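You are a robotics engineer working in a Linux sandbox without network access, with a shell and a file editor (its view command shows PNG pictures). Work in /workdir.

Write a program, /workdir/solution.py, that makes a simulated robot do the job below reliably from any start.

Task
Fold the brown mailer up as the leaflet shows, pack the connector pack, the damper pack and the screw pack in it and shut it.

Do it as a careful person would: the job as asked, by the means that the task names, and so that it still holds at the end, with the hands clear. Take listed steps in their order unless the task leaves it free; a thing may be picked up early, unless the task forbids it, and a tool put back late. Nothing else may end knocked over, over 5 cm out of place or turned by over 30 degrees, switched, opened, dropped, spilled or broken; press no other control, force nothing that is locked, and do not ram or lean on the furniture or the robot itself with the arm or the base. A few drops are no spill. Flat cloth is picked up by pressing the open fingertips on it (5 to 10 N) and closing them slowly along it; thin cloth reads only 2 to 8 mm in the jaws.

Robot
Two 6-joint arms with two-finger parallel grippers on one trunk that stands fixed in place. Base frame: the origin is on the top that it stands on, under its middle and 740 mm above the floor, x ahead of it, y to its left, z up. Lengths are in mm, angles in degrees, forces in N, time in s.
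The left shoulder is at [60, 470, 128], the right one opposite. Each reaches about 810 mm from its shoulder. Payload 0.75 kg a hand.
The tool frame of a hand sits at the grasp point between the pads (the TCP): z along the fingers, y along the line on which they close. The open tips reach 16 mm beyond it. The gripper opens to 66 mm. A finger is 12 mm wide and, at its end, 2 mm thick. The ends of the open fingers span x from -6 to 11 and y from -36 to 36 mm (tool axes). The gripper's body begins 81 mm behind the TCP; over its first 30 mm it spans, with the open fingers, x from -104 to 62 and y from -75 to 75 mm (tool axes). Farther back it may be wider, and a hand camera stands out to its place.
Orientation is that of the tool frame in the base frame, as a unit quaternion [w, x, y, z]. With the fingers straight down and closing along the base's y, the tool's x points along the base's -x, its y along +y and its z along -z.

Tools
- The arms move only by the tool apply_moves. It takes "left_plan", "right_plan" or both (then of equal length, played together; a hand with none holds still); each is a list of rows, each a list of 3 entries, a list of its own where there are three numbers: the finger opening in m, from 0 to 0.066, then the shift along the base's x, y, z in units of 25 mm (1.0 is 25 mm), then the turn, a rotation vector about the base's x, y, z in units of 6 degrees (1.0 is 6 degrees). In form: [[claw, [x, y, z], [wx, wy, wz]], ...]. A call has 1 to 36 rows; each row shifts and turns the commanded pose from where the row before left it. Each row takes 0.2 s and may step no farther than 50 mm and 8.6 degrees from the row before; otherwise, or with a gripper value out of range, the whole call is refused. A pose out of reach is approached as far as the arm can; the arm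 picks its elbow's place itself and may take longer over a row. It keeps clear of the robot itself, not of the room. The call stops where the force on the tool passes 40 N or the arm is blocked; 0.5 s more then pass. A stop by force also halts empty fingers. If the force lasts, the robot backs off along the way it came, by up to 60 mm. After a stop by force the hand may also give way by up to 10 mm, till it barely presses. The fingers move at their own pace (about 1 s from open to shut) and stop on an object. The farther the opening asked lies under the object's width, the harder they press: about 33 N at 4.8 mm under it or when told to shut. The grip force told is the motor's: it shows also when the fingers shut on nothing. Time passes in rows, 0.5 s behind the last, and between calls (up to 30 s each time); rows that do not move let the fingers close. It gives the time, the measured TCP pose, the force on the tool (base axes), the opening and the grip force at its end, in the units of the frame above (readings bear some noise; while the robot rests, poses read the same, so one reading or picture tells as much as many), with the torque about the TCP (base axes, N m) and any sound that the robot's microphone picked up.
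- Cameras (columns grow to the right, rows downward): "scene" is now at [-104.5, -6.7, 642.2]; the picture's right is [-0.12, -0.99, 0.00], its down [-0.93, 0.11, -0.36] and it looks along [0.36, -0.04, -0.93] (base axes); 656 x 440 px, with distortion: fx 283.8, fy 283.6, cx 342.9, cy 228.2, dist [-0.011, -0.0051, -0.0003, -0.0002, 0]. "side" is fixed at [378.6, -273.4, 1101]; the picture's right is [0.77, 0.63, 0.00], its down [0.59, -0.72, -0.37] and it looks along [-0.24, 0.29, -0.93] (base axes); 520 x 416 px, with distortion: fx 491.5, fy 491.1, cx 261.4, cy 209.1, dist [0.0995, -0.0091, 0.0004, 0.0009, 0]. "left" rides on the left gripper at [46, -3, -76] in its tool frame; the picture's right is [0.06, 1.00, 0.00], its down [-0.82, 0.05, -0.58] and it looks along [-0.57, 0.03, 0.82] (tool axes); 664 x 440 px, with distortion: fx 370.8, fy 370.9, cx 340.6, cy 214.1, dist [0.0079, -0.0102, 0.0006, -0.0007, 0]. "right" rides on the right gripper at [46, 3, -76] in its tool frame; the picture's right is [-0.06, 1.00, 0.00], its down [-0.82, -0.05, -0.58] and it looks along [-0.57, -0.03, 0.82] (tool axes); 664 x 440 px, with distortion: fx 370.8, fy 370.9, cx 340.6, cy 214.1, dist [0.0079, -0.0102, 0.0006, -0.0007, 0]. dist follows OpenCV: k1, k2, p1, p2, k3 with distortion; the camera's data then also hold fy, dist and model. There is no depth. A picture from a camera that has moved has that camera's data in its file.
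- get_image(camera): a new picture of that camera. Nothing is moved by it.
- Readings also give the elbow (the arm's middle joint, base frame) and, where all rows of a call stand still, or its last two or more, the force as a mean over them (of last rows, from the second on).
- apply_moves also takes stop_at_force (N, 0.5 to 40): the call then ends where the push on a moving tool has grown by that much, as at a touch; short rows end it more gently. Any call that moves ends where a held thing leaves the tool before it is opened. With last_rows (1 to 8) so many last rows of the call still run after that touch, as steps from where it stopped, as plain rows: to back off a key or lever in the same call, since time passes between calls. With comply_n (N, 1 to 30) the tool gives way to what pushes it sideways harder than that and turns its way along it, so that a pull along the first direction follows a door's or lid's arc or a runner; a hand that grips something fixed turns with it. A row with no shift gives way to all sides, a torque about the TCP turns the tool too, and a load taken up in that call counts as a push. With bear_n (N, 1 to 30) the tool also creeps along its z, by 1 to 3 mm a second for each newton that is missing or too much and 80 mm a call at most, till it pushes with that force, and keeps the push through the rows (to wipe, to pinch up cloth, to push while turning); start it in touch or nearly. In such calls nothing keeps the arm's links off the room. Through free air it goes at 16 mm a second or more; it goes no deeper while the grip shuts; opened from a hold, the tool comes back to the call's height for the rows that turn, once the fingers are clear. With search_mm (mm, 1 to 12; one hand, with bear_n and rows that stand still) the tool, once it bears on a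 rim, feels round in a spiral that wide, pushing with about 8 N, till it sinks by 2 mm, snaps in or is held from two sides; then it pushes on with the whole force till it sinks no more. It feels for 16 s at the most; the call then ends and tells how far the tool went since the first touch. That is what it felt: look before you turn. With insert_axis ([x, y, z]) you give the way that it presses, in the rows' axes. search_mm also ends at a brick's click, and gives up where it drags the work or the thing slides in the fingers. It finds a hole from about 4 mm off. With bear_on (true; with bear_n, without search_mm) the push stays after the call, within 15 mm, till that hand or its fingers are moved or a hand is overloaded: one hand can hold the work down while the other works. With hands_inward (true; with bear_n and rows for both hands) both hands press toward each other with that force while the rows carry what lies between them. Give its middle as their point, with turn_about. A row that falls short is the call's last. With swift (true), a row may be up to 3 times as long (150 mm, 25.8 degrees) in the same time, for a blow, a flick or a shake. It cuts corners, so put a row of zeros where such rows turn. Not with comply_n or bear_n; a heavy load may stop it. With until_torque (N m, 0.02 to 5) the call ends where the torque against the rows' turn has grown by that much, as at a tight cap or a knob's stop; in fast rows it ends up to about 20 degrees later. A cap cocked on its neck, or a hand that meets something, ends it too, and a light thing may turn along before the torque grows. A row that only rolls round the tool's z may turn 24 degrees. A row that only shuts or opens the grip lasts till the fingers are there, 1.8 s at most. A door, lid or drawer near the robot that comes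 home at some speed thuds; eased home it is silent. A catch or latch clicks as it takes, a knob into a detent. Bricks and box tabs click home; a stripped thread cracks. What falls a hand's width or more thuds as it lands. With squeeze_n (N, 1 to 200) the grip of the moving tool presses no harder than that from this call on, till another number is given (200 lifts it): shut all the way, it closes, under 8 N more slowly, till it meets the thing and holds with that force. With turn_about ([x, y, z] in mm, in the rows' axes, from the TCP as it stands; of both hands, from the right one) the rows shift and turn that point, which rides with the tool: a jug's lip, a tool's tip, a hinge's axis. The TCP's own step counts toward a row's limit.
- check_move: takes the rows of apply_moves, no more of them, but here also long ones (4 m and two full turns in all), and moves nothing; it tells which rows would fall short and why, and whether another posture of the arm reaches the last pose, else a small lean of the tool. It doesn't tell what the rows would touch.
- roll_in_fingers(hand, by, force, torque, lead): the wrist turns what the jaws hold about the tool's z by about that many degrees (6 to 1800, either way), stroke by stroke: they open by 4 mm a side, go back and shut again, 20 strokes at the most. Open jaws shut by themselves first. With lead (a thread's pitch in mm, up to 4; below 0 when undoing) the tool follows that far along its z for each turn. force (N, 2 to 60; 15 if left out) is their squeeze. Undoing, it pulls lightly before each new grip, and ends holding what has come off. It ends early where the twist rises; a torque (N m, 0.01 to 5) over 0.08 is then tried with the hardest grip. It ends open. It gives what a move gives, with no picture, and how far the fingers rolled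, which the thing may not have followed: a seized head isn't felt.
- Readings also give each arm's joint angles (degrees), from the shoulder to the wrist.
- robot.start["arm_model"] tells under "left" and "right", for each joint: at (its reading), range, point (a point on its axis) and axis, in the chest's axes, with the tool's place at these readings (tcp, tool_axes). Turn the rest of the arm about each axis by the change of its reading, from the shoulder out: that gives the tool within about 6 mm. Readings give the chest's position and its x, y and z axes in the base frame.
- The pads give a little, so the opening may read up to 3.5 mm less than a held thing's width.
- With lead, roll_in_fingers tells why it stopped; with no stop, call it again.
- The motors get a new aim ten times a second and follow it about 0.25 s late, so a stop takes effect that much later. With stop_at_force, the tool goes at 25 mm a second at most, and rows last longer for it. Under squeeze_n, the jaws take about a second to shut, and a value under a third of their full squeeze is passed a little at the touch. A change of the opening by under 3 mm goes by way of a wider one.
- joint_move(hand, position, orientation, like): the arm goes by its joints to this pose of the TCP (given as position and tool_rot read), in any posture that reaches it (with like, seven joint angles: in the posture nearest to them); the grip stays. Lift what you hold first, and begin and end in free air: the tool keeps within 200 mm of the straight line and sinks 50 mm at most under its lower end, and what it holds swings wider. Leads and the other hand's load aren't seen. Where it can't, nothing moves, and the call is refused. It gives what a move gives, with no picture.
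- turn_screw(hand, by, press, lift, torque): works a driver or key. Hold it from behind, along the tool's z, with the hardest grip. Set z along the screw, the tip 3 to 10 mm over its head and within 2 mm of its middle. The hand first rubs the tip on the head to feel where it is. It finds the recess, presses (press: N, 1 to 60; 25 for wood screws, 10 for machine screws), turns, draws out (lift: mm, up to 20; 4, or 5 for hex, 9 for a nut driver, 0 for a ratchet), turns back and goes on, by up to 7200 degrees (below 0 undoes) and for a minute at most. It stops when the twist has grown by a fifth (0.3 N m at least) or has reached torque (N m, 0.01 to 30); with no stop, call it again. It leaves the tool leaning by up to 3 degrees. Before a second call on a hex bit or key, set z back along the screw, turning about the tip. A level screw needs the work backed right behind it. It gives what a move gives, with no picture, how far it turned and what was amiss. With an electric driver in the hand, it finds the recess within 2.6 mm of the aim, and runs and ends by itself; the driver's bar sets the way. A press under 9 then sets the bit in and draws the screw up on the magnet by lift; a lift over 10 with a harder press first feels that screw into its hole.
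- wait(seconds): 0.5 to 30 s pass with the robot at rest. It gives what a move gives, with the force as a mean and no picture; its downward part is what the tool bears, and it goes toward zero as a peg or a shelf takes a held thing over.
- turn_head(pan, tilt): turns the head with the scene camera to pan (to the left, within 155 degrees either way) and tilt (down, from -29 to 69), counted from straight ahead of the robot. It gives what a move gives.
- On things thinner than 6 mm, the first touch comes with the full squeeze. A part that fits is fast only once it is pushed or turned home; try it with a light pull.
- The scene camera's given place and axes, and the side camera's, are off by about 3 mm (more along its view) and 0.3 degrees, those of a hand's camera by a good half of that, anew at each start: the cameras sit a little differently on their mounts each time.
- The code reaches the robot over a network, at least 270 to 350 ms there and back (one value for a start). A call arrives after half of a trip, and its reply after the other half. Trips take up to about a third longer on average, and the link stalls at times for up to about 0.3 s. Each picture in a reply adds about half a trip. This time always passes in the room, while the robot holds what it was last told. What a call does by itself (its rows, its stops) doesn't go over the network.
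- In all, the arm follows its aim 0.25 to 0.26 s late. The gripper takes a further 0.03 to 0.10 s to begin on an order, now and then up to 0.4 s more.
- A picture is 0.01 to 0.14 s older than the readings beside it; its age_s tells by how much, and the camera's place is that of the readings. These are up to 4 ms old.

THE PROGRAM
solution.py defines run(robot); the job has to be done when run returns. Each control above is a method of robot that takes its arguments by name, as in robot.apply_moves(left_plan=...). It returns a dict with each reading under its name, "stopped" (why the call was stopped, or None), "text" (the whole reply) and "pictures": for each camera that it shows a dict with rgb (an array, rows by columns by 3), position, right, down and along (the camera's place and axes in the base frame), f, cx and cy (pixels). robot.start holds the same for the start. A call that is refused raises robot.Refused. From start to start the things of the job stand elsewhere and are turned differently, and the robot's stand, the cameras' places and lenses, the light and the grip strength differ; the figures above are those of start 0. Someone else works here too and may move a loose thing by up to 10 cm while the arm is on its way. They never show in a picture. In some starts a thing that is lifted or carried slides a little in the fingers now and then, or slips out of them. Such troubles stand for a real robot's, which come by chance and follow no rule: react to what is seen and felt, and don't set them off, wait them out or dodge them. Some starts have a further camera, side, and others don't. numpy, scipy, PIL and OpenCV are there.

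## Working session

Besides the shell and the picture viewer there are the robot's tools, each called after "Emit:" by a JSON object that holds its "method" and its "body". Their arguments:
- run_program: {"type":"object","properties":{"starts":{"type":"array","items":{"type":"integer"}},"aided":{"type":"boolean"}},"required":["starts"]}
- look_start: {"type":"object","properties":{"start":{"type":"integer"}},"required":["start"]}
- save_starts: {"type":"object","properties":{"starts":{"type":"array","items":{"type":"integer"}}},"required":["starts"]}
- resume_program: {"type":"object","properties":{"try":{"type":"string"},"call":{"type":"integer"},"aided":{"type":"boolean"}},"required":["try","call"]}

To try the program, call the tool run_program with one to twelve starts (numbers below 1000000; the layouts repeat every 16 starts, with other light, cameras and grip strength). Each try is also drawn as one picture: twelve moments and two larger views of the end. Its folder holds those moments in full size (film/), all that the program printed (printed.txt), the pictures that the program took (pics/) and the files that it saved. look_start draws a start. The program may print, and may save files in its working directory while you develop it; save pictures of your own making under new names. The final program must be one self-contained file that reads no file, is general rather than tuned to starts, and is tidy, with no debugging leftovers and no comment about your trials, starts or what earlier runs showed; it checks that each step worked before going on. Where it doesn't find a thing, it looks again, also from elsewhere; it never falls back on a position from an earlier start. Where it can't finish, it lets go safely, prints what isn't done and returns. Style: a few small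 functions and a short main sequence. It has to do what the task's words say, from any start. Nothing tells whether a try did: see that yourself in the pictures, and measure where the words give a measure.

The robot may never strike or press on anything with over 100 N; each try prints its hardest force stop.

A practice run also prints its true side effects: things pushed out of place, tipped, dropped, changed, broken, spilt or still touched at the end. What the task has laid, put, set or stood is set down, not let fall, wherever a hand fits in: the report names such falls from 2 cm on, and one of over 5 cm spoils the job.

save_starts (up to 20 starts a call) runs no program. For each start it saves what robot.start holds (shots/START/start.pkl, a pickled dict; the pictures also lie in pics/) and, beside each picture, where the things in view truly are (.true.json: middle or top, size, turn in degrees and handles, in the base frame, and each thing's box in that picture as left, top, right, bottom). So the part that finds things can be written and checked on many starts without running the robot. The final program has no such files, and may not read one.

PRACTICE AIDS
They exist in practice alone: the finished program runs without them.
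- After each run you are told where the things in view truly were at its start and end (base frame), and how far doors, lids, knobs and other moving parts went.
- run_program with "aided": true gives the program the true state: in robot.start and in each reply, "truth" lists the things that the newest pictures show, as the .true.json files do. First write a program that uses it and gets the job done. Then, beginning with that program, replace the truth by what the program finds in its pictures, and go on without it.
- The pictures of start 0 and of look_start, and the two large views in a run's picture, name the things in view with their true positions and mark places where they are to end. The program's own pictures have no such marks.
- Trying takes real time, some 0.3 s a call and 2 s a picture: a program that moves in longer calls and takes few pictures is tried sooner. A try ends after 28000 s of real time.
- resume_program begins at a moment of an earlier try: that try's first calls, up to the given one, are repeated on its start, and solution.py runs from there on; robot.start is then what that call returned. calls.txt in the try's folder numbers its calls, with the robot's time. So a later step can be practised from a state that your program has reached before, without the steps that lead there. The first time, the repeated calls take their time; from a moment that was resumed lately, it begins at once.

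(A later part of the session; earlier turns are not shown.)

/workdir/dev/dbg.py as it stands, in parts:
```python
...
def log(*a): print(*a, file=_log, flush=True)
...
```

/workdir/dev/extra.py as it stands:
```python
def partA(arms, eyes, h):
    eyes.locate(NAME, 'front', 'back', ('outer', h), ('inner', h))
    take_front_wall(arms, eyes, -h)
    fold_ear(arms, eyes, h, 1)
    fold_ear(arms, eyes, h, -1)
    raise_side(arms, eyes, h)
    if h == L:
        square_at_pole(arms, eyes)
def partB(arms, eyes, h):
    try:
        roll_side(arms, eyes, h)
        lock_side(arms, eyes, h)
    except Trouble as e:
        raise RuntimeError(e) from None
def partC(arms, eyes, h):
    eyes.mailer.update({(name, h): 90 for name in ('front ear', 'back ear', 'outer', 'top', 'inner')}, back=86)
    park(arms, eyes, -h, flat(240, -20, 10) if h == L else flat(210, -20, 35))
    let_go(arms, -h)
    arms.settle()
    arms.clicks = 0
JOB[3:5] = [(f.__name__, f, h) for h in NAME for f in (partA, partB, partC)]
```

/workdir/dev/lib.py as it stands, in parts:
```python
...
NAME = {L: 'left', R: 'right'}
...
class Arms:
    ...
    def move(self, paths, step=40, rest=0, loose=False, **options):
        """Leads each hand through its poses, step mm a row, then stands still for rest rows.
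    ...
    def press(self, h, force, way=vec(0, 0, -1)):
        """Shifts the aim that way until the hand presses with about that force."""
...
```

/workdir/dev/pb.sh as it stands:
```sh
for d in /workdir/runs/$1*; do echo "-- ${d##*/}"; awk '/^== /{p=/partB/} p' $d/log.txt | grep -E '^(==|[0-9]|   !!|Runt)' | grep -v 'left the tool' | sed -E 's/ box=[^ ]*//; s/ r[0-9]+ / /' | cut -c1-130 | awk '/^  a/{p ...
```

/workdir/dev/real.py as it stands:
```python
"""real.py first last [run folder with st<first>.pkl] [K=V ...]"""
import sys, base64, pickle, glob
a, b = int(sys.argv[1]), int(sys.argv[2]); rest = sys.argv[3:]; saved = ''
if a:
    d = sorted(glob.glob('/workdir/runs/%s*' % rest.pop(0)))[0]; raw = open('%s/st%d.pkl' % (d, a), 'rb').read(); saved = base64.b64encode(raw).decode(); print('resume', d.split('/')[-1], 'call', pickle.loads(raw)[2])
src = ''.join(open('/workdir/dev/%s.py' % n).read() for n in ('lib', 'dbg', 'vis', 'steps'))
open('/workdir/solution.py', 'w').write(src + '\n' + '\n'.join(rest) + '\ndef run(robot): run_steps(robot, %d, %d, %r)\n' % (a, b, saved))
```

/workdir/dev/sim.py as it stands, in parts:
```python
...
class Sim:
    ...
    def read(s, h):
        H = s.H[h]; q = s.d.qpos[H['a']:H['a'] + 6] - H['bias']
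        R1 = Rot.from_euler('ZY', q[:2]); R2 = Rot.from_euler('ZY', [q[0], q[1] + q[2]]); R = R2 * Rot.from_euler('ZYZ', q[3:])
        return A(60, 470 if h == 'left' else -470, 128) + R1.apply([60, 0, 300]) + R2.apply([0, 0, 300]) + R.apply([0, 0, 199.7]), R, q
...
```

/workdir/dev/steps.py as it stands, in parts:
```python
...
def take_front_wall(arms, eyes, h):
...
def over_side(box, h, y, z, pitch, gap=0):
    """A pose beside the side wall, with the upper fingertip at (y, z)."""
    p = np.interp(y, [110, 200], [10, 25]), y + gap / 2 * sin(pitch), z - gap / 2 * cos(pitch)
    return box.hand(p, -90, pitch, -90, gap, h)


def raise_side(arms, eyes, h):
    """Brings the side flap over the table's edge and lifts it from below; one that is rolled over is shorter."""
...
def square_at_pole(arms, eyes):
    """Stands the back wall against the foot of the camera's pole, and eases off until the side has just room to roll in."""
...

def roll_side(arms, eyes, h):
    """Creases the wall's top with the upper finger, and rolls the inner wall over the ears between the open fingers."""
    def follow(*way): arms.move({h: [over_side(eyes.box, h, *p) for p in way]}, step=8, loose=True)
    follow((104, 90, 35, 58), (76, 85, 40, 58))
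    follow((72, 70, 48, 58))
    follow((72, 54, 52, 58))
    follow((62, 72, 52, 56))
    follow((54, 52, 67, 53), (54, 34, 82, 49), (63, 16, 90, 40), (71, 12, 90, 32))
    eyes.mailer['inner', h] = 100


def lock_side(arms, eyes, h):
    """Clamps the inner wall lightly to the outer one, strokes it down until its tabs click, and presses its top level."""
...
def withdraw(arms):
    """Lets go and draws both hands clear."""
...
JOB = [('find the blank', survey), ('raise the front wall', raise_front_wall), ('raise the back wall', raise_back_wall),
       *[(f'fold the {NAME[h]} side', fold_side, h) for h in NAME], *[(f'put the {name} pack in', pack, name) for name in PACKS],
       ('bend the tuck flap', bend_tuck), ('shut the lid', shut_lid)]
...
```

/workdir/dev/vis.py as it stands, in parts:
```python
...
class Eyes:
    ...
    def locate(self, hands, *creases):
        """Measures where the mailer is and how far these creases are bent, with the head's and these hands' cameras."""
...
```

```bash
cd /workdir/dev; bash pb.sh 064 | grep -vE ' g(0|26|66) ' | head -40
```

```text
-- 064_start47
== 4 partB call 125 Lbe=89 Lfe=89 Liw=4 Low=89 Lwt=4 bw=82 fw=88 lid=-8
231 l(15 103 63) e(4 8 0) F(-4 5 1) g58 | Liw=11 Lwt=31
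232 l(15 97 54) e(4 3 4) F(-3 2 4) g58 | Lwt=61
233 l(15 95 44) e(4 0 8) F(-1 0 7) g58 | Liw=36 Lwt=69
235 l(13 88 54) e(2 3 -1) F(1 1 -1) g56 | Liw=25 Lwt=60
238 l(12 87 17) e(2 0 5) F(1 -1 2) g32 | Liw=89 Lwt=68 tabL(67.6 9.1)
240 l(12 96 22) e(0 -2 2) F(-1 -1 -2) g22 | Liw=104 Lwt=66 tabL(81.9 5.4)
241 l(11 96 27) e(-1 -2 -5) F(1 -3 -3) g16 | Liw=108 tabL(84.8 5.1)
243 l(11 96 27) e(0 -1 1) F(1 -1 7) g9 | Liw=115 tabL(91.8 4.6)
244 l(11 96 27) e(0 -5 13) F(-4 3 19) g8 |  tabL(91.9 4.5)
246 l(12 96 26) e(0 -6 17) F(-6 3 22) g8 | 
247 l(13 96 23) e(2 -8 19) F(-3 1 23) g9 |  tabL(91.9 4.4)
248 l(14 97 21) e(2 -9 21) F(-4 0 22) g8 | Liw=113 tabL(91.8 4.4)
250 l(14 97 18) e(3 -11 23) F(-2 -2 22) g8 | Lwt=68 tabL(91.9 4.3)
252 l(15 97 15) e(3 -12 25) F(-2 -2 22) g8 | Liw=111 tabL(91.9 4.2)
252 l(14 96 19) e(-1 -10 3) F(3 -8 -1) g8 | bw=84 tabL(92.0 4.2)
RuntimeError: the tabs did not click home
```

```bash
cd /workdir/dev; python - <<'E'
s=open('steps.py').read()
old=s[s.index("def roll_side"):s.index("    eyes.mailer['inner', h] = 100")]
new='''def roll_side(arms, eyes, h):
    """Rolls the inner wall over the ears, between the open fingers; one that has sprung out first gets its top pressed level."""
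    def follow(*way): arms.move({h: [over_side(eyes.box, h, *p) for p in way]}, step=8, loose=True)
    if eyes.mailer['inner', h] > 50:
        follow((88, 85, 25, 36), (86, 62, 25, 36))
        arms.press(h, 26)
        follow((88, 85, 25, 36))
    follow((104, 90, 35, 58), (80, 87, 40, 58), (68, 76, 48, 58), (59, 66, 52, 56), (54, 52, 67, 53), (54, 34, 82, 49),
           (63, 16, 90, 40), (71, 12, 90, 32))
'''
open('steps.py','w').write(s.replace(old,new))
open('extra2.py','w').write('''
def spoil(arms, eyes, h):
    with suppress(Trouble):
        roll_side(arms, eyes, h)
        lock_side(arms, eyes, h)
    withdraw(arms)
def again(arms, eyes, h):
    eyes.locate(NAME, 'front', 'back', ('outer', h), ('inner', h))
    take_front_wall(arms, eyes, -h)
    raise_side(arms, eyes, h)
    square_at_pole(arms, eyes)
JOB[4:4] = [('spoil', spoil, L), ('again', again, L)]
''')
E
python real.py 4 6 055_start47 "SNAP=None" "$(cat extra.py extra2.py)"
```

```text
resume 055_start47 call 125
```

Emit:
{"method": "resume_program", "body": {"try": "055_start47", "call": 125, "aided": true}}

```text
start 47: the program ran to its end; ended at 371 s after 86 calls; force stops 0; side effects: spares box front is still touched; spares box back is still touched; picture: runs/065_start47/film.png
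truly, at the start (base frame, mm): brown mailer middle [198.0, -43.0, 2.0], turned 118.0 degrees; connector pack middle [207.0, 286.0, 28.0], turned 98.0 degrees; brown mailer inside top [195.0, -45.0, 3.0], turned 118.0 degrees; damper pack middle [285.0, 298.0, 23.0], turned 103.0 degrees; screw pack middle [129.0, 273.0, 22.0], turned 93.0 degrees; parts board middle [204.0, 285.0, 6.0], turned 99.0 degrees; brown mailer left inner wall middle [291.0, -220.0, 2.0], turned to 0.0 degrees (shut 90.0, open 0.0); brown mailer left wall top middle [275.0, -189.0, 2.0], turned to 0.0 degrees (shut 90.0, open 0.0); brown mailer left outer wall middle [259.0, -158.0, 2.0], turned to -0.0 degrees (shut 90.0, open 0.0); brown mailer left back ear middle [176.0, -192.0, 2.0], turned to 0.0 degrees (shut 90.0, open 0.0); brown mailer left front ear middle [334.0, -109.0, 2.0], turned to -0.0 degrees (shut 90.0, open 0.0); brown mailer left lid wing middle [90.0, -225.0, 2.0], turned to 0.0 degrees (shut 90.0, open 0.0); brown mailer right front ear middle [221.0, 105.0, 2.0], turned to -0.0 degrees (shut 90.0, open 0.0)
truly, at the end (base frame, mm): brown mailer middle [79.0, -78.0, 2.0], turned 50.0 degrees; connector pack middle [207.0, 286.0, 28.0], turned 98.0 degrees; brown mailer inside top [76.0, -75.0, 3.0], turned 50.0 degrees; damper pack middle [285.0, 298.0, 23.0], turned 103.0 degrees; screw pack middle [129.0, 273.0, 22.0], turned 93.0 degrees; brown mailer left front ear middle [47.0, -209.0, 32.0], turned to -0.8 degrees (shut 90.0, open 0.0); brown mailer front wall middle [125.0, -117.0, 33.0], turned to 88.1 degrees (shut 90.0, open 0.0); brown mailer left outer wall middle [-5.0, -177.0, 2.0], turned to 0.8 degrees (shut 90.0, open 0.0); brown mailer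 left wall top middle [-28.0, -203.0, 2.0], turned to 0.0 degrees (shut 90.0, open 0.0); brown mailer left back ear middle [-44.0, -131.0, 32.0], turned to 0.5 degrees (shut 90.0, open 0.0); brown mailer back wall middle [34.0, -39.0, 33.0], turned to 89.4 degrees (shut 90.0, open 0.0); brown mailer left inner wall middle [-50.0, -229.0, 3.0], turned to -0.0 degrees (shut 90.0, open 0.0); brown mailer left lid wing middle [-45.0, -117.0, 122.0], turned to 0.7 degrees (shut 90.0, open 0.0); brown mailer right front ear middle [168.0, -26.0, 33.0], turned to 85.5 degrees (shut 90.0, open 0.0); brown mailer lid middle [26.0, -33.0, 121.0], turned to -9.2 degrees (shut 90.0, open 0.0); brown mailer right back ear middle [117.0, 18.0, 32.0], turned to 85.9 degrees (shut 90.0, open 0.0)
truly, parts that move: brown mailer left inner wall turns from 90 (shut) to 0 (open) degrees: 0 at the start, 0 to 0 on the way, -0 at the end; brown mailer left wall top turns from 90 (shut) to 0 (open) degrees: 0 at the start, 0 to 0 on the way, 0 at the end; brown mailer left outer wall turns from 90 (shut) to 0 (open) degrees: -0 at the start, -0 to 2.1 on the way, 0.8 at the end; brown mailer left back ear turns from 90 (shut) to 0 (open) degrees: 0 at the start, 0 to 0.5 on the way, 0.5 at the end; brown mailer left front ear turns from 90 (shut) to 0 (open) degrees: -0 at the start, -0.9 to -0 on the way, -0.8 at the end; brown mailer left lid wing turns from 90 (shut) to 0 (open) degrees: 0 at the start, 0 to 0.7 on the way, 0.7 at the end; brown mailer right front ear turns from 90 (shut) to 0 (open) degrees: -0 at the start, -0 to 102.5 on the way, 85.5 at the end; brown mailer right inner wall turns from 90 (shut) to 0 (open) degrees: 4.1 at the start, 4.1 to 121.1 on the way, 85.8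 at the end
```

```bash
cd /workdir/dev; cat > pole.sh <<'E'
grep -B${2:-12} -m1 '^  box' /workdir/runs/$1*/log.txt | sed -E 's/ r[0-9]+ / /g; s/ g[0-9]+//g; s/l\([^)]*\) e\([^)]*\) F\([^)]*\)//' | cut -c1-110
E
bash pole.sh 065; bash pb.sh 065 | head -40; python real.py 3 4 059_start53 "SNAP=None" "$(cat extra.py)"
```

```text
317  r(60 -56 31) e(5 3 0) F(5 -2 4) | fw=89 box=77,-79,2/-41/0
318 r(58 -56 31) e(8 2 -1) F(6 -3 2) | box=76,-79,2/-41/0
319 r(58 -57 32) e(11 2 -1) F(9 -3 3) | box=76,-78,2/-41/0
320 r(57 -57 32) e(12 2 -2) F(13 -9 10) | fw=92
321 r(57 -57 32) e(14 2 -2) F(14 -9 13) | 
322 r(58 -56 32) e(16 2 -3) F(15 -8 10) | Llw=-2 box=75,-78,2/-41/0
324 r(61 -56 32) e(-1 -1 -1) F(-3 0 -2)  | Lbe=89 fw=88 box=77,-82,2/-41/0
325 r(60 -56 31) e(-1 0 4) F(3 -8 17) | box=77,-81,2/-40/0
  short -2.2
326 r(60 -56 33) e(1 -1 0) F(2 -1 -2)  | box=77,-82,2/-40/0
327 r(60 -55 31) e(-1 1 4) F(6 -10 22) | box=77,-80,2/-41/0
  short -0.3
  box [ 74.3 -77.7 -39.4]
-- 065_start47
== 6 partB call 185 Lbe=90 Lfe=90 Liw=63 Low=90 Lwt=28 bw=58 fw=89 lid=-7
329 l(7 97 49) e(2 3 3) F(-1 2 6) g36 | Liw=78 Low=86 Lwt=42 bw=90
330 l(7 96 48) e(2 2 8) F(-5 5 11) g36 | 
331 l(7 96 48) e(2 2 12) F(-8 9 18) g37 | Liw=81 Lwt=46
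332 l(8 96 47) e(2 2 15) F(-9 10 20) g37 | 
333 l(8 96 47) e(2 2 17) F(-12 13 23) g37 | Liw=85
334 l(8 96 47) e(2 2 19) F(-13 15 25) g37 | Liw=87
336 l(4 100 63) e(-1 5 -6) F(1 0 -4) g36 | Liw=69 Low=82 Lwt=36
342 l(8 88 17) e(2 1 5) F(2 -2 2) g32 | Liw=105 Low=88 Lwt=53 tabL(69.4 11.1)
343 l(5 97 20) e(-1 0 0) F(-1 -1 -2) g22 | Liw=119 Low=90 Lwt=55 tabL(85.3 6.0)
345 l(4 97 28) e(-2 0 -4) F(0 -3 -4) g16 | Liw=121 tabL(88.1 5.7)
346 l(3 96 28) e(-3 -1 2) F(0 -1 8) g9 | Lwt=59 tabL(91.8 5.2)
348 l(4 96 25) e(-2 -4 11) F(-3 0 17) g8 | Liw=119 tabL(91.8 5.0)
349 l(5 96 22) e(-1 -6 13) F(-4 2 17) g9 | Lwt=61
350 l(6 96 19) e(0 -8 15) F(-2 -1 16) g8 |  tabL(91.9 4.9)
352 l(6 96 16) e(0 -9 16) F(-2 -1 18) g9 |  tabL(91.7 4.9)
354 l(7 96 13) e(1 -11 18) F(-1 -3 17) g9 | Liw=117 Lwt=63 tabL(91.9 4.7)
355 l(7 96 9) e(2 -12 19) F(0 -3 19) g9 | Liw=115 tabL(91.9 4.6)
356 l(8 96 11) e(-1 -11 1) F(6 -9 -2) g9 | Lwt=65
358 l(5 94 17) e(-1 -1 2) F(-2 1 0) g26 | Liw=112 Lwt=55 tabL(79.0 7.3)
359 l(5 92 87) e(0 -2 -3) F(1 -1 -1) g26 | Lbe=87 Lfe=86 Liw=72 Low=51 Lwt=36 lid=-9
363 l(6 74 78) e(0 0 3) F(1 0 1) g0 | Liw=74
364 l(5 73 67) e(0 -2 8) F(-5 4 10) g0 | Lbe=90 Lfe=94 Liw=82 Lwt=38
365 l(5 73 67) e(0 -3 11) F(-5 4 12) g0 | Lbe=93 Lfe=97 Liw=84
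367 l(5 72 67) e(0 -3 13) F(-5 3 15) g0 | Lbe=98 Lfe=102 Liw=86 Lwt=34
368 l(5 72 67) e(0 -4 15) F(-6 4 16) g0 | 
371 l(-47 402 170) e(1 1 0) F(1 0 -1) g66 | Lbe=86 Lfe=86
RuntimeError: the tabs did not click home
resume 059_start53 call 69
```

Emit:
{"method": "resume_program", "body": {"try": "059_start53", "call": 69, "aided": true}}

```text
start 53: the program ran to its end; ended at 250 s after 67 calls; force stops 0; side effects: spares box front is still touched; picture: runs/066_start53/film.png
truly, at the start (base frame, mm): brown mailer middle [152.0, -108.0, 2.0], turned 70.0 degrees; connector pack middle [135.0, 282.0, 28.0], turned 85.0 degrees; brown mailer inside top [149.0, -107.0, 3.0], turned 70.0 degrees; damper pack middle [214.0, 277.0, 23.0], turned 90.0 degrees; screw pack middle [56.0, 288.0, 22.0], turned 80.0 degrees; brown mailer right front ear middle [278.0, -25.0, 2.0], turned to -0.0 degrees (shut 90.0, open 0.0); brown mailer right wall top middle [209.0, 47.0, 2.0], turned to 0.0 degrees (shut 90.0, open 0.0); brown mailer right outer wall middle [197.0, 14.0, 2.0], turned to -0.0 degrees (shut 90.0, open 0.0); brown mailer right inner wall middle [221.0, 79.0, 2.0], turned to 0.0 degrees (shut 90.0, open 0.0); brown mailer front wall middle [237.0, -139.0, 2.0], turned to 0.0 degrees (shut 90.0, open 0.0); brown mailer right back ear middle [110.0, 36.0, 2.0], turned to 0.0 degrees (shut 90.0, open 0.0); brown mailer back wall middle [67.0, -77.0, 2.0], turned to -0.0 degrees (shut 90.0, open 0.0); brown mailer left front ear middle [194.0, -253.0, 2.0], turned to -0.0 degrees (shut 90.0, open 0.0); brown mailer right lid wing middle [21.0, 58.0, 2.0], turned to 0.0 degrees (shut 90.0, open 0.0); brown mailer left outer wall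 middle [107.0, -230.0, 2.0], turned to -0.0 degrees (shut 90.0, open 0.0); brown mailer lid middle [-16.0, -46.0, 2.0], turned to -0.0 degrees (shut 90.0, open 0.0)
truly, at the end (base frame, mm): brown mailer middle [85.0, -71.0, 2.0], turned 49.0 degrees; connector pack middle [135.0, 282.0, 28.0], turned 85.0 degrees; brown mailer inside top [82.0, -68.0, 3.0], turned 49.0 degrees; damper pack middle [214.0, 277.0, 23.0], turned 90.0 degrees; screw pack middle [56.0, 288.0, 22.0], turned 80.0 degrees; brown mailer left front ear middle [52.0, -202.0, 32.0], turned to -1.2 degrees (shut 90.0, open 0.0); brown mailer front wall middle [130.0, -110.0, 33.0], turned to 87.5 degrees (shut 90.0, open 0.0); brown mailer left outer wall middle [0.0, -169.0, 2.0], turned to 0.8 degrees (shut 90.0, open 0.0); brown mailer left wall top middle [-23.0, -195.0, 2.0], turned to -0.0 degrees (shut 90.0, open 0.0); brown mailer left back ear middle [-39.0, -124.0, 32.0], turned to -0.9 degrees (shut 90.0, open 0.0); brown mailer back wall middle [40.0, -32.0, 33.0], turned to 90.9 degrees (shut 90.0, open 0.0); brown mailer left inner wall middle [-45.0, -221.0, 3.0], turned to -0.0 degrees (shut 90.0, open 0.0); brown mailer left lid wing middle [-40.0, -108.0, 121.0], turned to 0.7 degrees (shut 90.0, open 0.0); brown mailer right front ear middle [173.0, -21.0, 33.0], turned to 89.5 degrees (shut 90.0, open 0.0); brown mailer lid middle [31.0, -25.0, 121.0], turned to -13.1 degrees (shut 90.0, open 0.0); brown mailer right inner wall middle [144.0, -1.0, 33.0], turned to 86.4 degrees (shut 90.0, open 0.0)
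truly, parts that move: brown mailer right front ear turns from 90 (shut) to 0 (open) degrees: -0 at the start, -1.1 to 162.4 on the way, 89.5 at the end; brown mailer right wall top turns from 90 (shut) to 0 (open) degrees: 0 at the start, 0 to 98.8 on the way, 93.3 at the end; brown mailer right outer wall turns from 90 (shut) to 0 (open) degrees: -0 at the start, -0.8 to 90.4 on the way, 90.4 at the end; brown mailer right inner wall turns from 90 (shut) to 0 (open) degrees: 0 at the start, 0 to 109.5 on the way, 86.4 at the end; brown mailer front wall turns from 90 (shut) to 0 (open) degrees: 0 at the start, 0 to 92.3 on the way, 87.5 at the end; brown mailer right back ear turns from 90 (shut) to 0 (open) degrees: 0 at the start, -1 to 130.3 on the way, 90.1 at the end; brown mailer back wall turns from 90 (shut) to 0 (open) degrees: -0 at the start, -0 to 91.2 on the way, 90.9 at the end; brown mailer left front ear turns from 90 (shut) to 0 (open) degrees: -0 at the start, -1.4 to -0 on the way, -1.2 at the end
```

```bash
cd /workdir/dev; bash pole.sh 066; bash pb.sh 066 | head -8
```

```text
209 r(49 -66 31) e(11 2 -4) F(9 -4 0) | 
210 r(50 -65 31) e(12 1 -5) F(10 -4 -1) | Llw=-2 fw=92 box=82,-70,2/-43/0
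211 r(49 -65 30) e(14 1 -5) F(12 -4 0) | 
212 r(49 -65 30) e(16 1 -6) F(13 -6 4) | 
213 r(49 -65 30) e(18 2 -6) F(14 -6 3) | 
215 r(49 -65 30) e(20 2 -7) F(19 -7 8) | 
216 r(50 -66 31) e(-1 1 -1) F(-3 1 2)  | Lwt=5 fw=88 box=85,-72,3/-41/1
217 r(50 -65 30) e(-1 2 3) F(4 -8 22) | Liw=4 box=84,-72,2/-41/1
  short -1.7
218 r(51 -65 31) e(1 1 0) F(2 0 -1)  | box=84,-72,2/-41/0
219 r(50 -65 30) e(-1 2 4) F(6 -8 20) | fw=90 box=84,-71,2/-41/0
  short -0.7
  box [ 68.9 -72.8 -40.3]
-- 066_start53
== 4 partB call 119 Lbe=90 Lfe=90 Liw=4 Low=90 Lwt=5 bw=47 fw=90 lid=-14
225 l(2 76 17) e(3 0 5) F(0 0 0) g32 | Liw=54 Lwt=99 bw=91 tabL(62.8 7.5)
226 l(-1 77 15) e(0 1 3) F(-1 1 1) g32 | Liw=56 fw=88 tabL(64.6 6.6)
227 l(-1 83 19) e(-1 -3 -1) F(2 -1 2) g24 | Liw=84 Lwt=82 tabL(75.6 5.2)
228 l(-1 83 18) e(-1 -2 -2) F(5 -7 -2) g23 | Liw=80 Lwt=86 tabL(76.1 4.5)
230 l(-1 85 22) e(-1 0 -10) F(1 -1 0) g19 | Liw=102 Lwt=72 tabL(85.1 4.3)
231 l(-3 87 25) e(-2 1 -7) F(0 0 -2) g16 |
```

```bash
cd /workdir/dev; ls; cat lib.py; cat build.py; cat real.py
```

```text
all.sh
blank_med.npy
build.py
cal.py
cal2.py
clear.py
crop.py
cv0.py
dbg.py
e1.py
e2.py
e3.py
e4.py
e5.py
e6.py
e7.py
e8.py
e9.py
extra.py
extra2.py
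hist.pkl
l.sh
layouts.pkl
lib.py
lib0.py
lib1.py
lib2.py
loc.py
log.txt
mont.py
ov.py
pb.sh
pk.py
pole.sh
real.py
roll.sh
rs.py
show.sh
sim.py
steps.py
steps1.py
steps2.py
steps3.py
steps4.py
steps5.py
steps6.py
steps7.py
steps8.py
steps9.py
sum.sh
sw.py
sw2.py
t1.py
t2.py
t3.py
t4.py
t5.py
t6.py
t7.py
vis.py
vis1.py
vis2.py
import re
from contextlib import suppress

import cv2
import numpy as np
from scipy.optimize import least_squares
from scipy.spatial.transform import Rotation as Rot

L, R = 1, -1
NAME = {L: 'left', R: 'right'}
TIP = np.array([4., 0, 16])
PLAY = np.array([.12, .5, .43, .24, .22, .2])


class Trouble(Exception):
    """A step did not work."""


def expect(fact, problem):
    if not fact:
        raise Trouble(problem)


def vec(*v): return np.array(v, float)
def cos(a): return np.cos(np.radians(a))
def sin(a): return np.sin(np.radians(a))
def euler(axes, angles): return Rot.from_euler(axes, angles, degrees=True)
def at_most(length, v): return v * length / max(length, np.linalg.norm(v))
def flat(x, y, yaw): return Frame(vec(x, y, 0), euler('z', yaw))


class Frame:
    """A place and axes; for a hand, those of its fingertips, with the gap between them."""

    def __init__(self, at, rot, gap=0):
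        self.at, self.rot, self.gap = at, rot, gap

    @property
    def yaw(self): return np.degrees(np.arctan2(*self.rot.apply([1, 0, 0])[1::-1]))
    def world(self, p): return self.at + self.rot.apply(p)
    def local(self, p): return self.rot.inv().apply(p - self.at)
    def shifted(self, x=0, y=0, z=0): return Frame(self.at + (x, y, z), self.rot, self.gap)
    def back(self, by): return Frame(self.world((0, 0, -by)), self.rot, self.gap)
    def opened(self, gap): return Frame(self.at, self.rot, gap)
    def carry(self, other): return Frame(self.world(other.at), self.rot * other.rot, other.gap)
    def relative(self, other): return Frame(self.local(other.at), self.rot.inv() * other.rot, other.gap)

    def hinged(self, point, axis, angle):
        rot = self.rot * Rot.from_rotvec(vec(*axis) * angle, degrees=True)
        return Frame(self.world(point) - rot.apply(point), rot)

    def hand(self, p, heading, pitch, roll=0, gap=0, side=L):
        """A hand's pose in this frame; with no roll the jaws close sideways. Side R mirrors it."""
        return self.carry(Frame(vec(*p) * (1, side, 1), euler('ZYZ', [side * heading, 90 + pitch, side * roll]), gap))


def shoulder(h): return vec(60, 470 * h, 128)


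def forward(h, q):
    fore = euler('ZY', [q[0], q[1] + q[2]])
    tool = fore * euler('ZYZ', q[3:])
    elbow = shoulder(h) + euler('ZY', q[:2]).apply([60, 0, 300])
    return Frame(elbow + fore.apply([0, 0, 300]) + tool.apply(TIP + (0, 0, 199.7)), tool)


def joints(h, pose):
    wrist = pose.world(-TIP - (0, 0, 199.7)) - shoulder(h)
    span, upper, crank = min(np.linalg.norm(wrist), 605), np.hypot(60, 300), np.arctan2(60, 300)
    waist = np.arctan2(wrist[1], wrist[0])
    lean = np.arctan2(np.hypot(*wrist[:2]), wrist[2]) - np.arccos((upper ** 2 + span ** 2 - 300 ** 2) / (2 * upper * span))
    bend = np.arccos((span ** 2 - upper ** 2 - 300 ** 2) / (600 * upper))
    hand = (Rot.from_euler('ZY', [waist, lean + bend]).inv() * pose.rot).as_euler('ZYZ')
    return np.degrees(np.r_[waist, lean - crank, bend + crank, hand])


def droop(q):
    """By how many degrees each joint gives way under the arm's own weight."""
    _, a, b, c, d, _ = (q + np.eye(7, 6)).T
    height = 486 * cos(a) - 97 * sin(a) + (351 + 100 * cos(d)) * cos(a + b) - 100 * sin(a + b) * sin(d) * cos(c)
    return (height[6] - height[:6]) * (0, .092, .068, .266, .139, 0)


def with_offsets(h, pose, offsets):
    q = joints(h, pose)
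    moved = forward(h, q + offsets)
    return Frame(pose.at + moved.at - forward(h, q).at, moved.rot, pose.gap)


def between(h, start, end, n):
    """n steps from start to end: the tips go straight, the wrist turns by its joints."""
    turns = np.linspace(joints(h, start), joints(h, end), n + 1)
    places = np.linspace([*start.at, start.gap], [*end.at, end.gap], n + 1)
    return [Frame(p[:3], forward(h, q).rot, p[3]) for p, q in zip(places, turns)]


def rows_needed(h, start, end, step):
    way = between(h, start, end, 6)
    swing = 6 * max(np.degrees((b.rot * a.rot.inv()).magnitude()) for a, b in zip(way, way[1:]))
    return int(max(swing / 7.8, np.linalg.norm(end.at - start.at) / step, abs(end.gap - start.gap) / 13)) + 1


class Arms:
    """Moves the hands through poses, allowing for the joints' offsets, droop and friction."""

    def __init__(self, robot):
        self.robot, self.now, self.clicks = robot, robot.start, 0
        self.offsets = {h: np.zeros(6) for h in NAME}
        self.goal = {h: self.reading(h) for h in NAME}
        self.restart()

    def restart(self):
        """At the start and after a stop, the robot's aim is where the hands are."""
        self.lead = {h: np.zeros(6) for h in NAME}
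        self.goal = {h: self.pose(h).opened(self.goal[h].gap) for h in NAME}
        self.sent = {h: with_offsets(h, self.reading(h), -droop(joints(h, self.reading(h)))) for h in NAME}

    def reading(self, h):
        rot = Rot.from_quat(np.roll(self.now[NAME[h] + '_tool_rot'], -1))
        return Frame(self.now[NAME[h] + '_position'] + rot.apply(TIP), rot, self.now[NAME[h] + '_finger_gap'])

    def pose(self, h): return with_offsets(h, self.reading(h), self.offsets[h])
    def force(self, h): return vec(*self.now[NAME[h] + '_wrist_force'])

    def row(self, h, pose):
        q = joints(h, pose)
        self.lead[h] = np.clip(self.lead[h] + 2 * (q - joints(h, self.goal[h])), -PLAY, PLAY)
        old, new = self.sent[h], with_offsets(h, pose, self.lead[h] - droop(q) - self.offsets[h])
        shift = at_most(49, new.world(-TIP) - old.world(-TIP))
        turn = at_most(8.5, (new.rot * old.rot.inv()).as_rotvec(degrees=True))
        rot = Rot.from_rotvec(turn, degrees=True) * old.rot
        self.sent[h], self.goal[h] = Frame(old.world(-TIP) + shift + rot.apply(TIP), rot), pose
        note_joints(h, joints(h, new))  # DBG
        return [float(np.clip(pose.gap, 0, 66)) / 1000, (shift / 25).tolist(), (turn / 6).tolist()]

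    def move(self, paths, step=40, rest=0, loose=False, **options):
        """Leads each hand through its poses, step mm a row, then stands still for rest rows.

        With loose, the fingers only guide the work, and the move goes on where it slides out of them."""
        moved = list(paths)  # DBG
        paths = {h: [self.goal[h], *np.ravel(paths.get(h, []))] for h in NAME}
        poses = []
        for k in range(max(map(len, paths.values())) - 1):
            legs = {h: (p[min(k, len(p) - 1)], p[min(k + 1, len(p) - 1)]) for h, p in paths.items()}
            n = max(rows_needed(h, *leg, step) for h, leg in legs.items())
            poses += zip(*[between(h, *leg, n)[1:] for h, leg in legs.items()])
        poses += poses[-1:] * rest
        while poses:
            plans = {NAME[h] + '_plan': [self.row(h, p[i]) for p in poses[:36]] for i, h in enumerate(paths)}
            self.now = self.robot.apply_moves(**plans, **options)
            note(self, moved)  # DBG
            self.clicks += self.now['text'].count('click')
            if self.now['stopped'] or 'out of reach' in self.now['text']:
                self.restart()
                slid = re.search(r'row (\d+).*left the tool', self.now['text'])
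                expect(loose and slid, self.now['stopped'] or 'a pose is out of reach')
                poses = poses[int(slid[1]) - 1:]
            else:
                poses = poses[36:]

    def settle(self):
        """Gives the robot the hands' aims outright, which clears what stops have added to them."""
        for h, aim in self.sent.items():
            with suppress(self.robot.Refused):
                self.now = self.robot.joint_move(hand=NAME[h], position=aim.world(-TIP).tolist(), like=self.now[NAME[h] + '_joint angles'],
                                                 orientation=np.roll(aim.rot.as_quat(), 1).tolist())

    def pinch(self, *hands):
        self.move({h: self.goal[h].opened(0) for h in hands}, rest=2)
        expect(all(1 < self.reading(h).gap < 9 for h in hands), 'the card is not between the fingers')

    def unload(self, h):
        """Raises the aim until the hand no longer presses down."""
        self.move({h: self.goal[h].shifted(z=self.pose(h).at[2] + 1 - self.goal[h].at[2])})

    def press(self, h, force, way=vec(0, 0, -1)):
        """Shifts the aim that way until the hand presses with about that force."""
        for _ in range(12):
            short = force + self.force(h) @ way
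            if short < 2:
                return
            self.move({h: self.goal[h].shifted(*way * np.clip(short * .4, 2, 5))})
        raise Trouble('the hand found nothing to press on')
import re
head = '''"""Folds the brown mailer, packs the three packs in it and shuts it.

Lengths are in mm and angles in degrees. The mailer's frame lies under the middle of its base, with x toward its front wall.
L and R name the hands and the mailer's sides, and are the sign of their y.
"""
'''
src = head + ''.join(open('/workdir/dev/%s.py' % n).read() for n in ('lib', 'vis', 'steps'))
src = ''.join(l for l in src.splitlines(True) if '# DBG' not in l)
compile(src, 'solution.py', 'exec'); open('/workdir/solution.py', 'w').write(src); print(len(src.splitlines()), 'lines')
"""real.py first last [run folder with st<first>.pkl] [K=V ...]"""
import sys, base64, pickle, glob
a, b = int(sys.argv[1]), int(sys.argv[2]); rest = sys.argv[3:]; saved = ''
if a:
    d = sorted(glob.glob('/workdir/runs/%s*' % rest.pop(0)))[0]; raw = open('%s/st%d.pkl' % (d, a), 'rb').read(); saved = base64.b64encode(raw).decode(); print('resume', d.split('/')[-1], 'call', pickle.loads(raw)[2])
src = ''.join(open('/workdir/dev/%s.py' % n).read() for n in ('lib', 'dbg', 'vis', 'steps'))
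open('/workdir/solution.py', 'w').write(src + '\n' + '\n'.join(rest) + '\ndef run(robot): run_steps(robot, %d, %d, %r)\n' % (a, b, saved))
```

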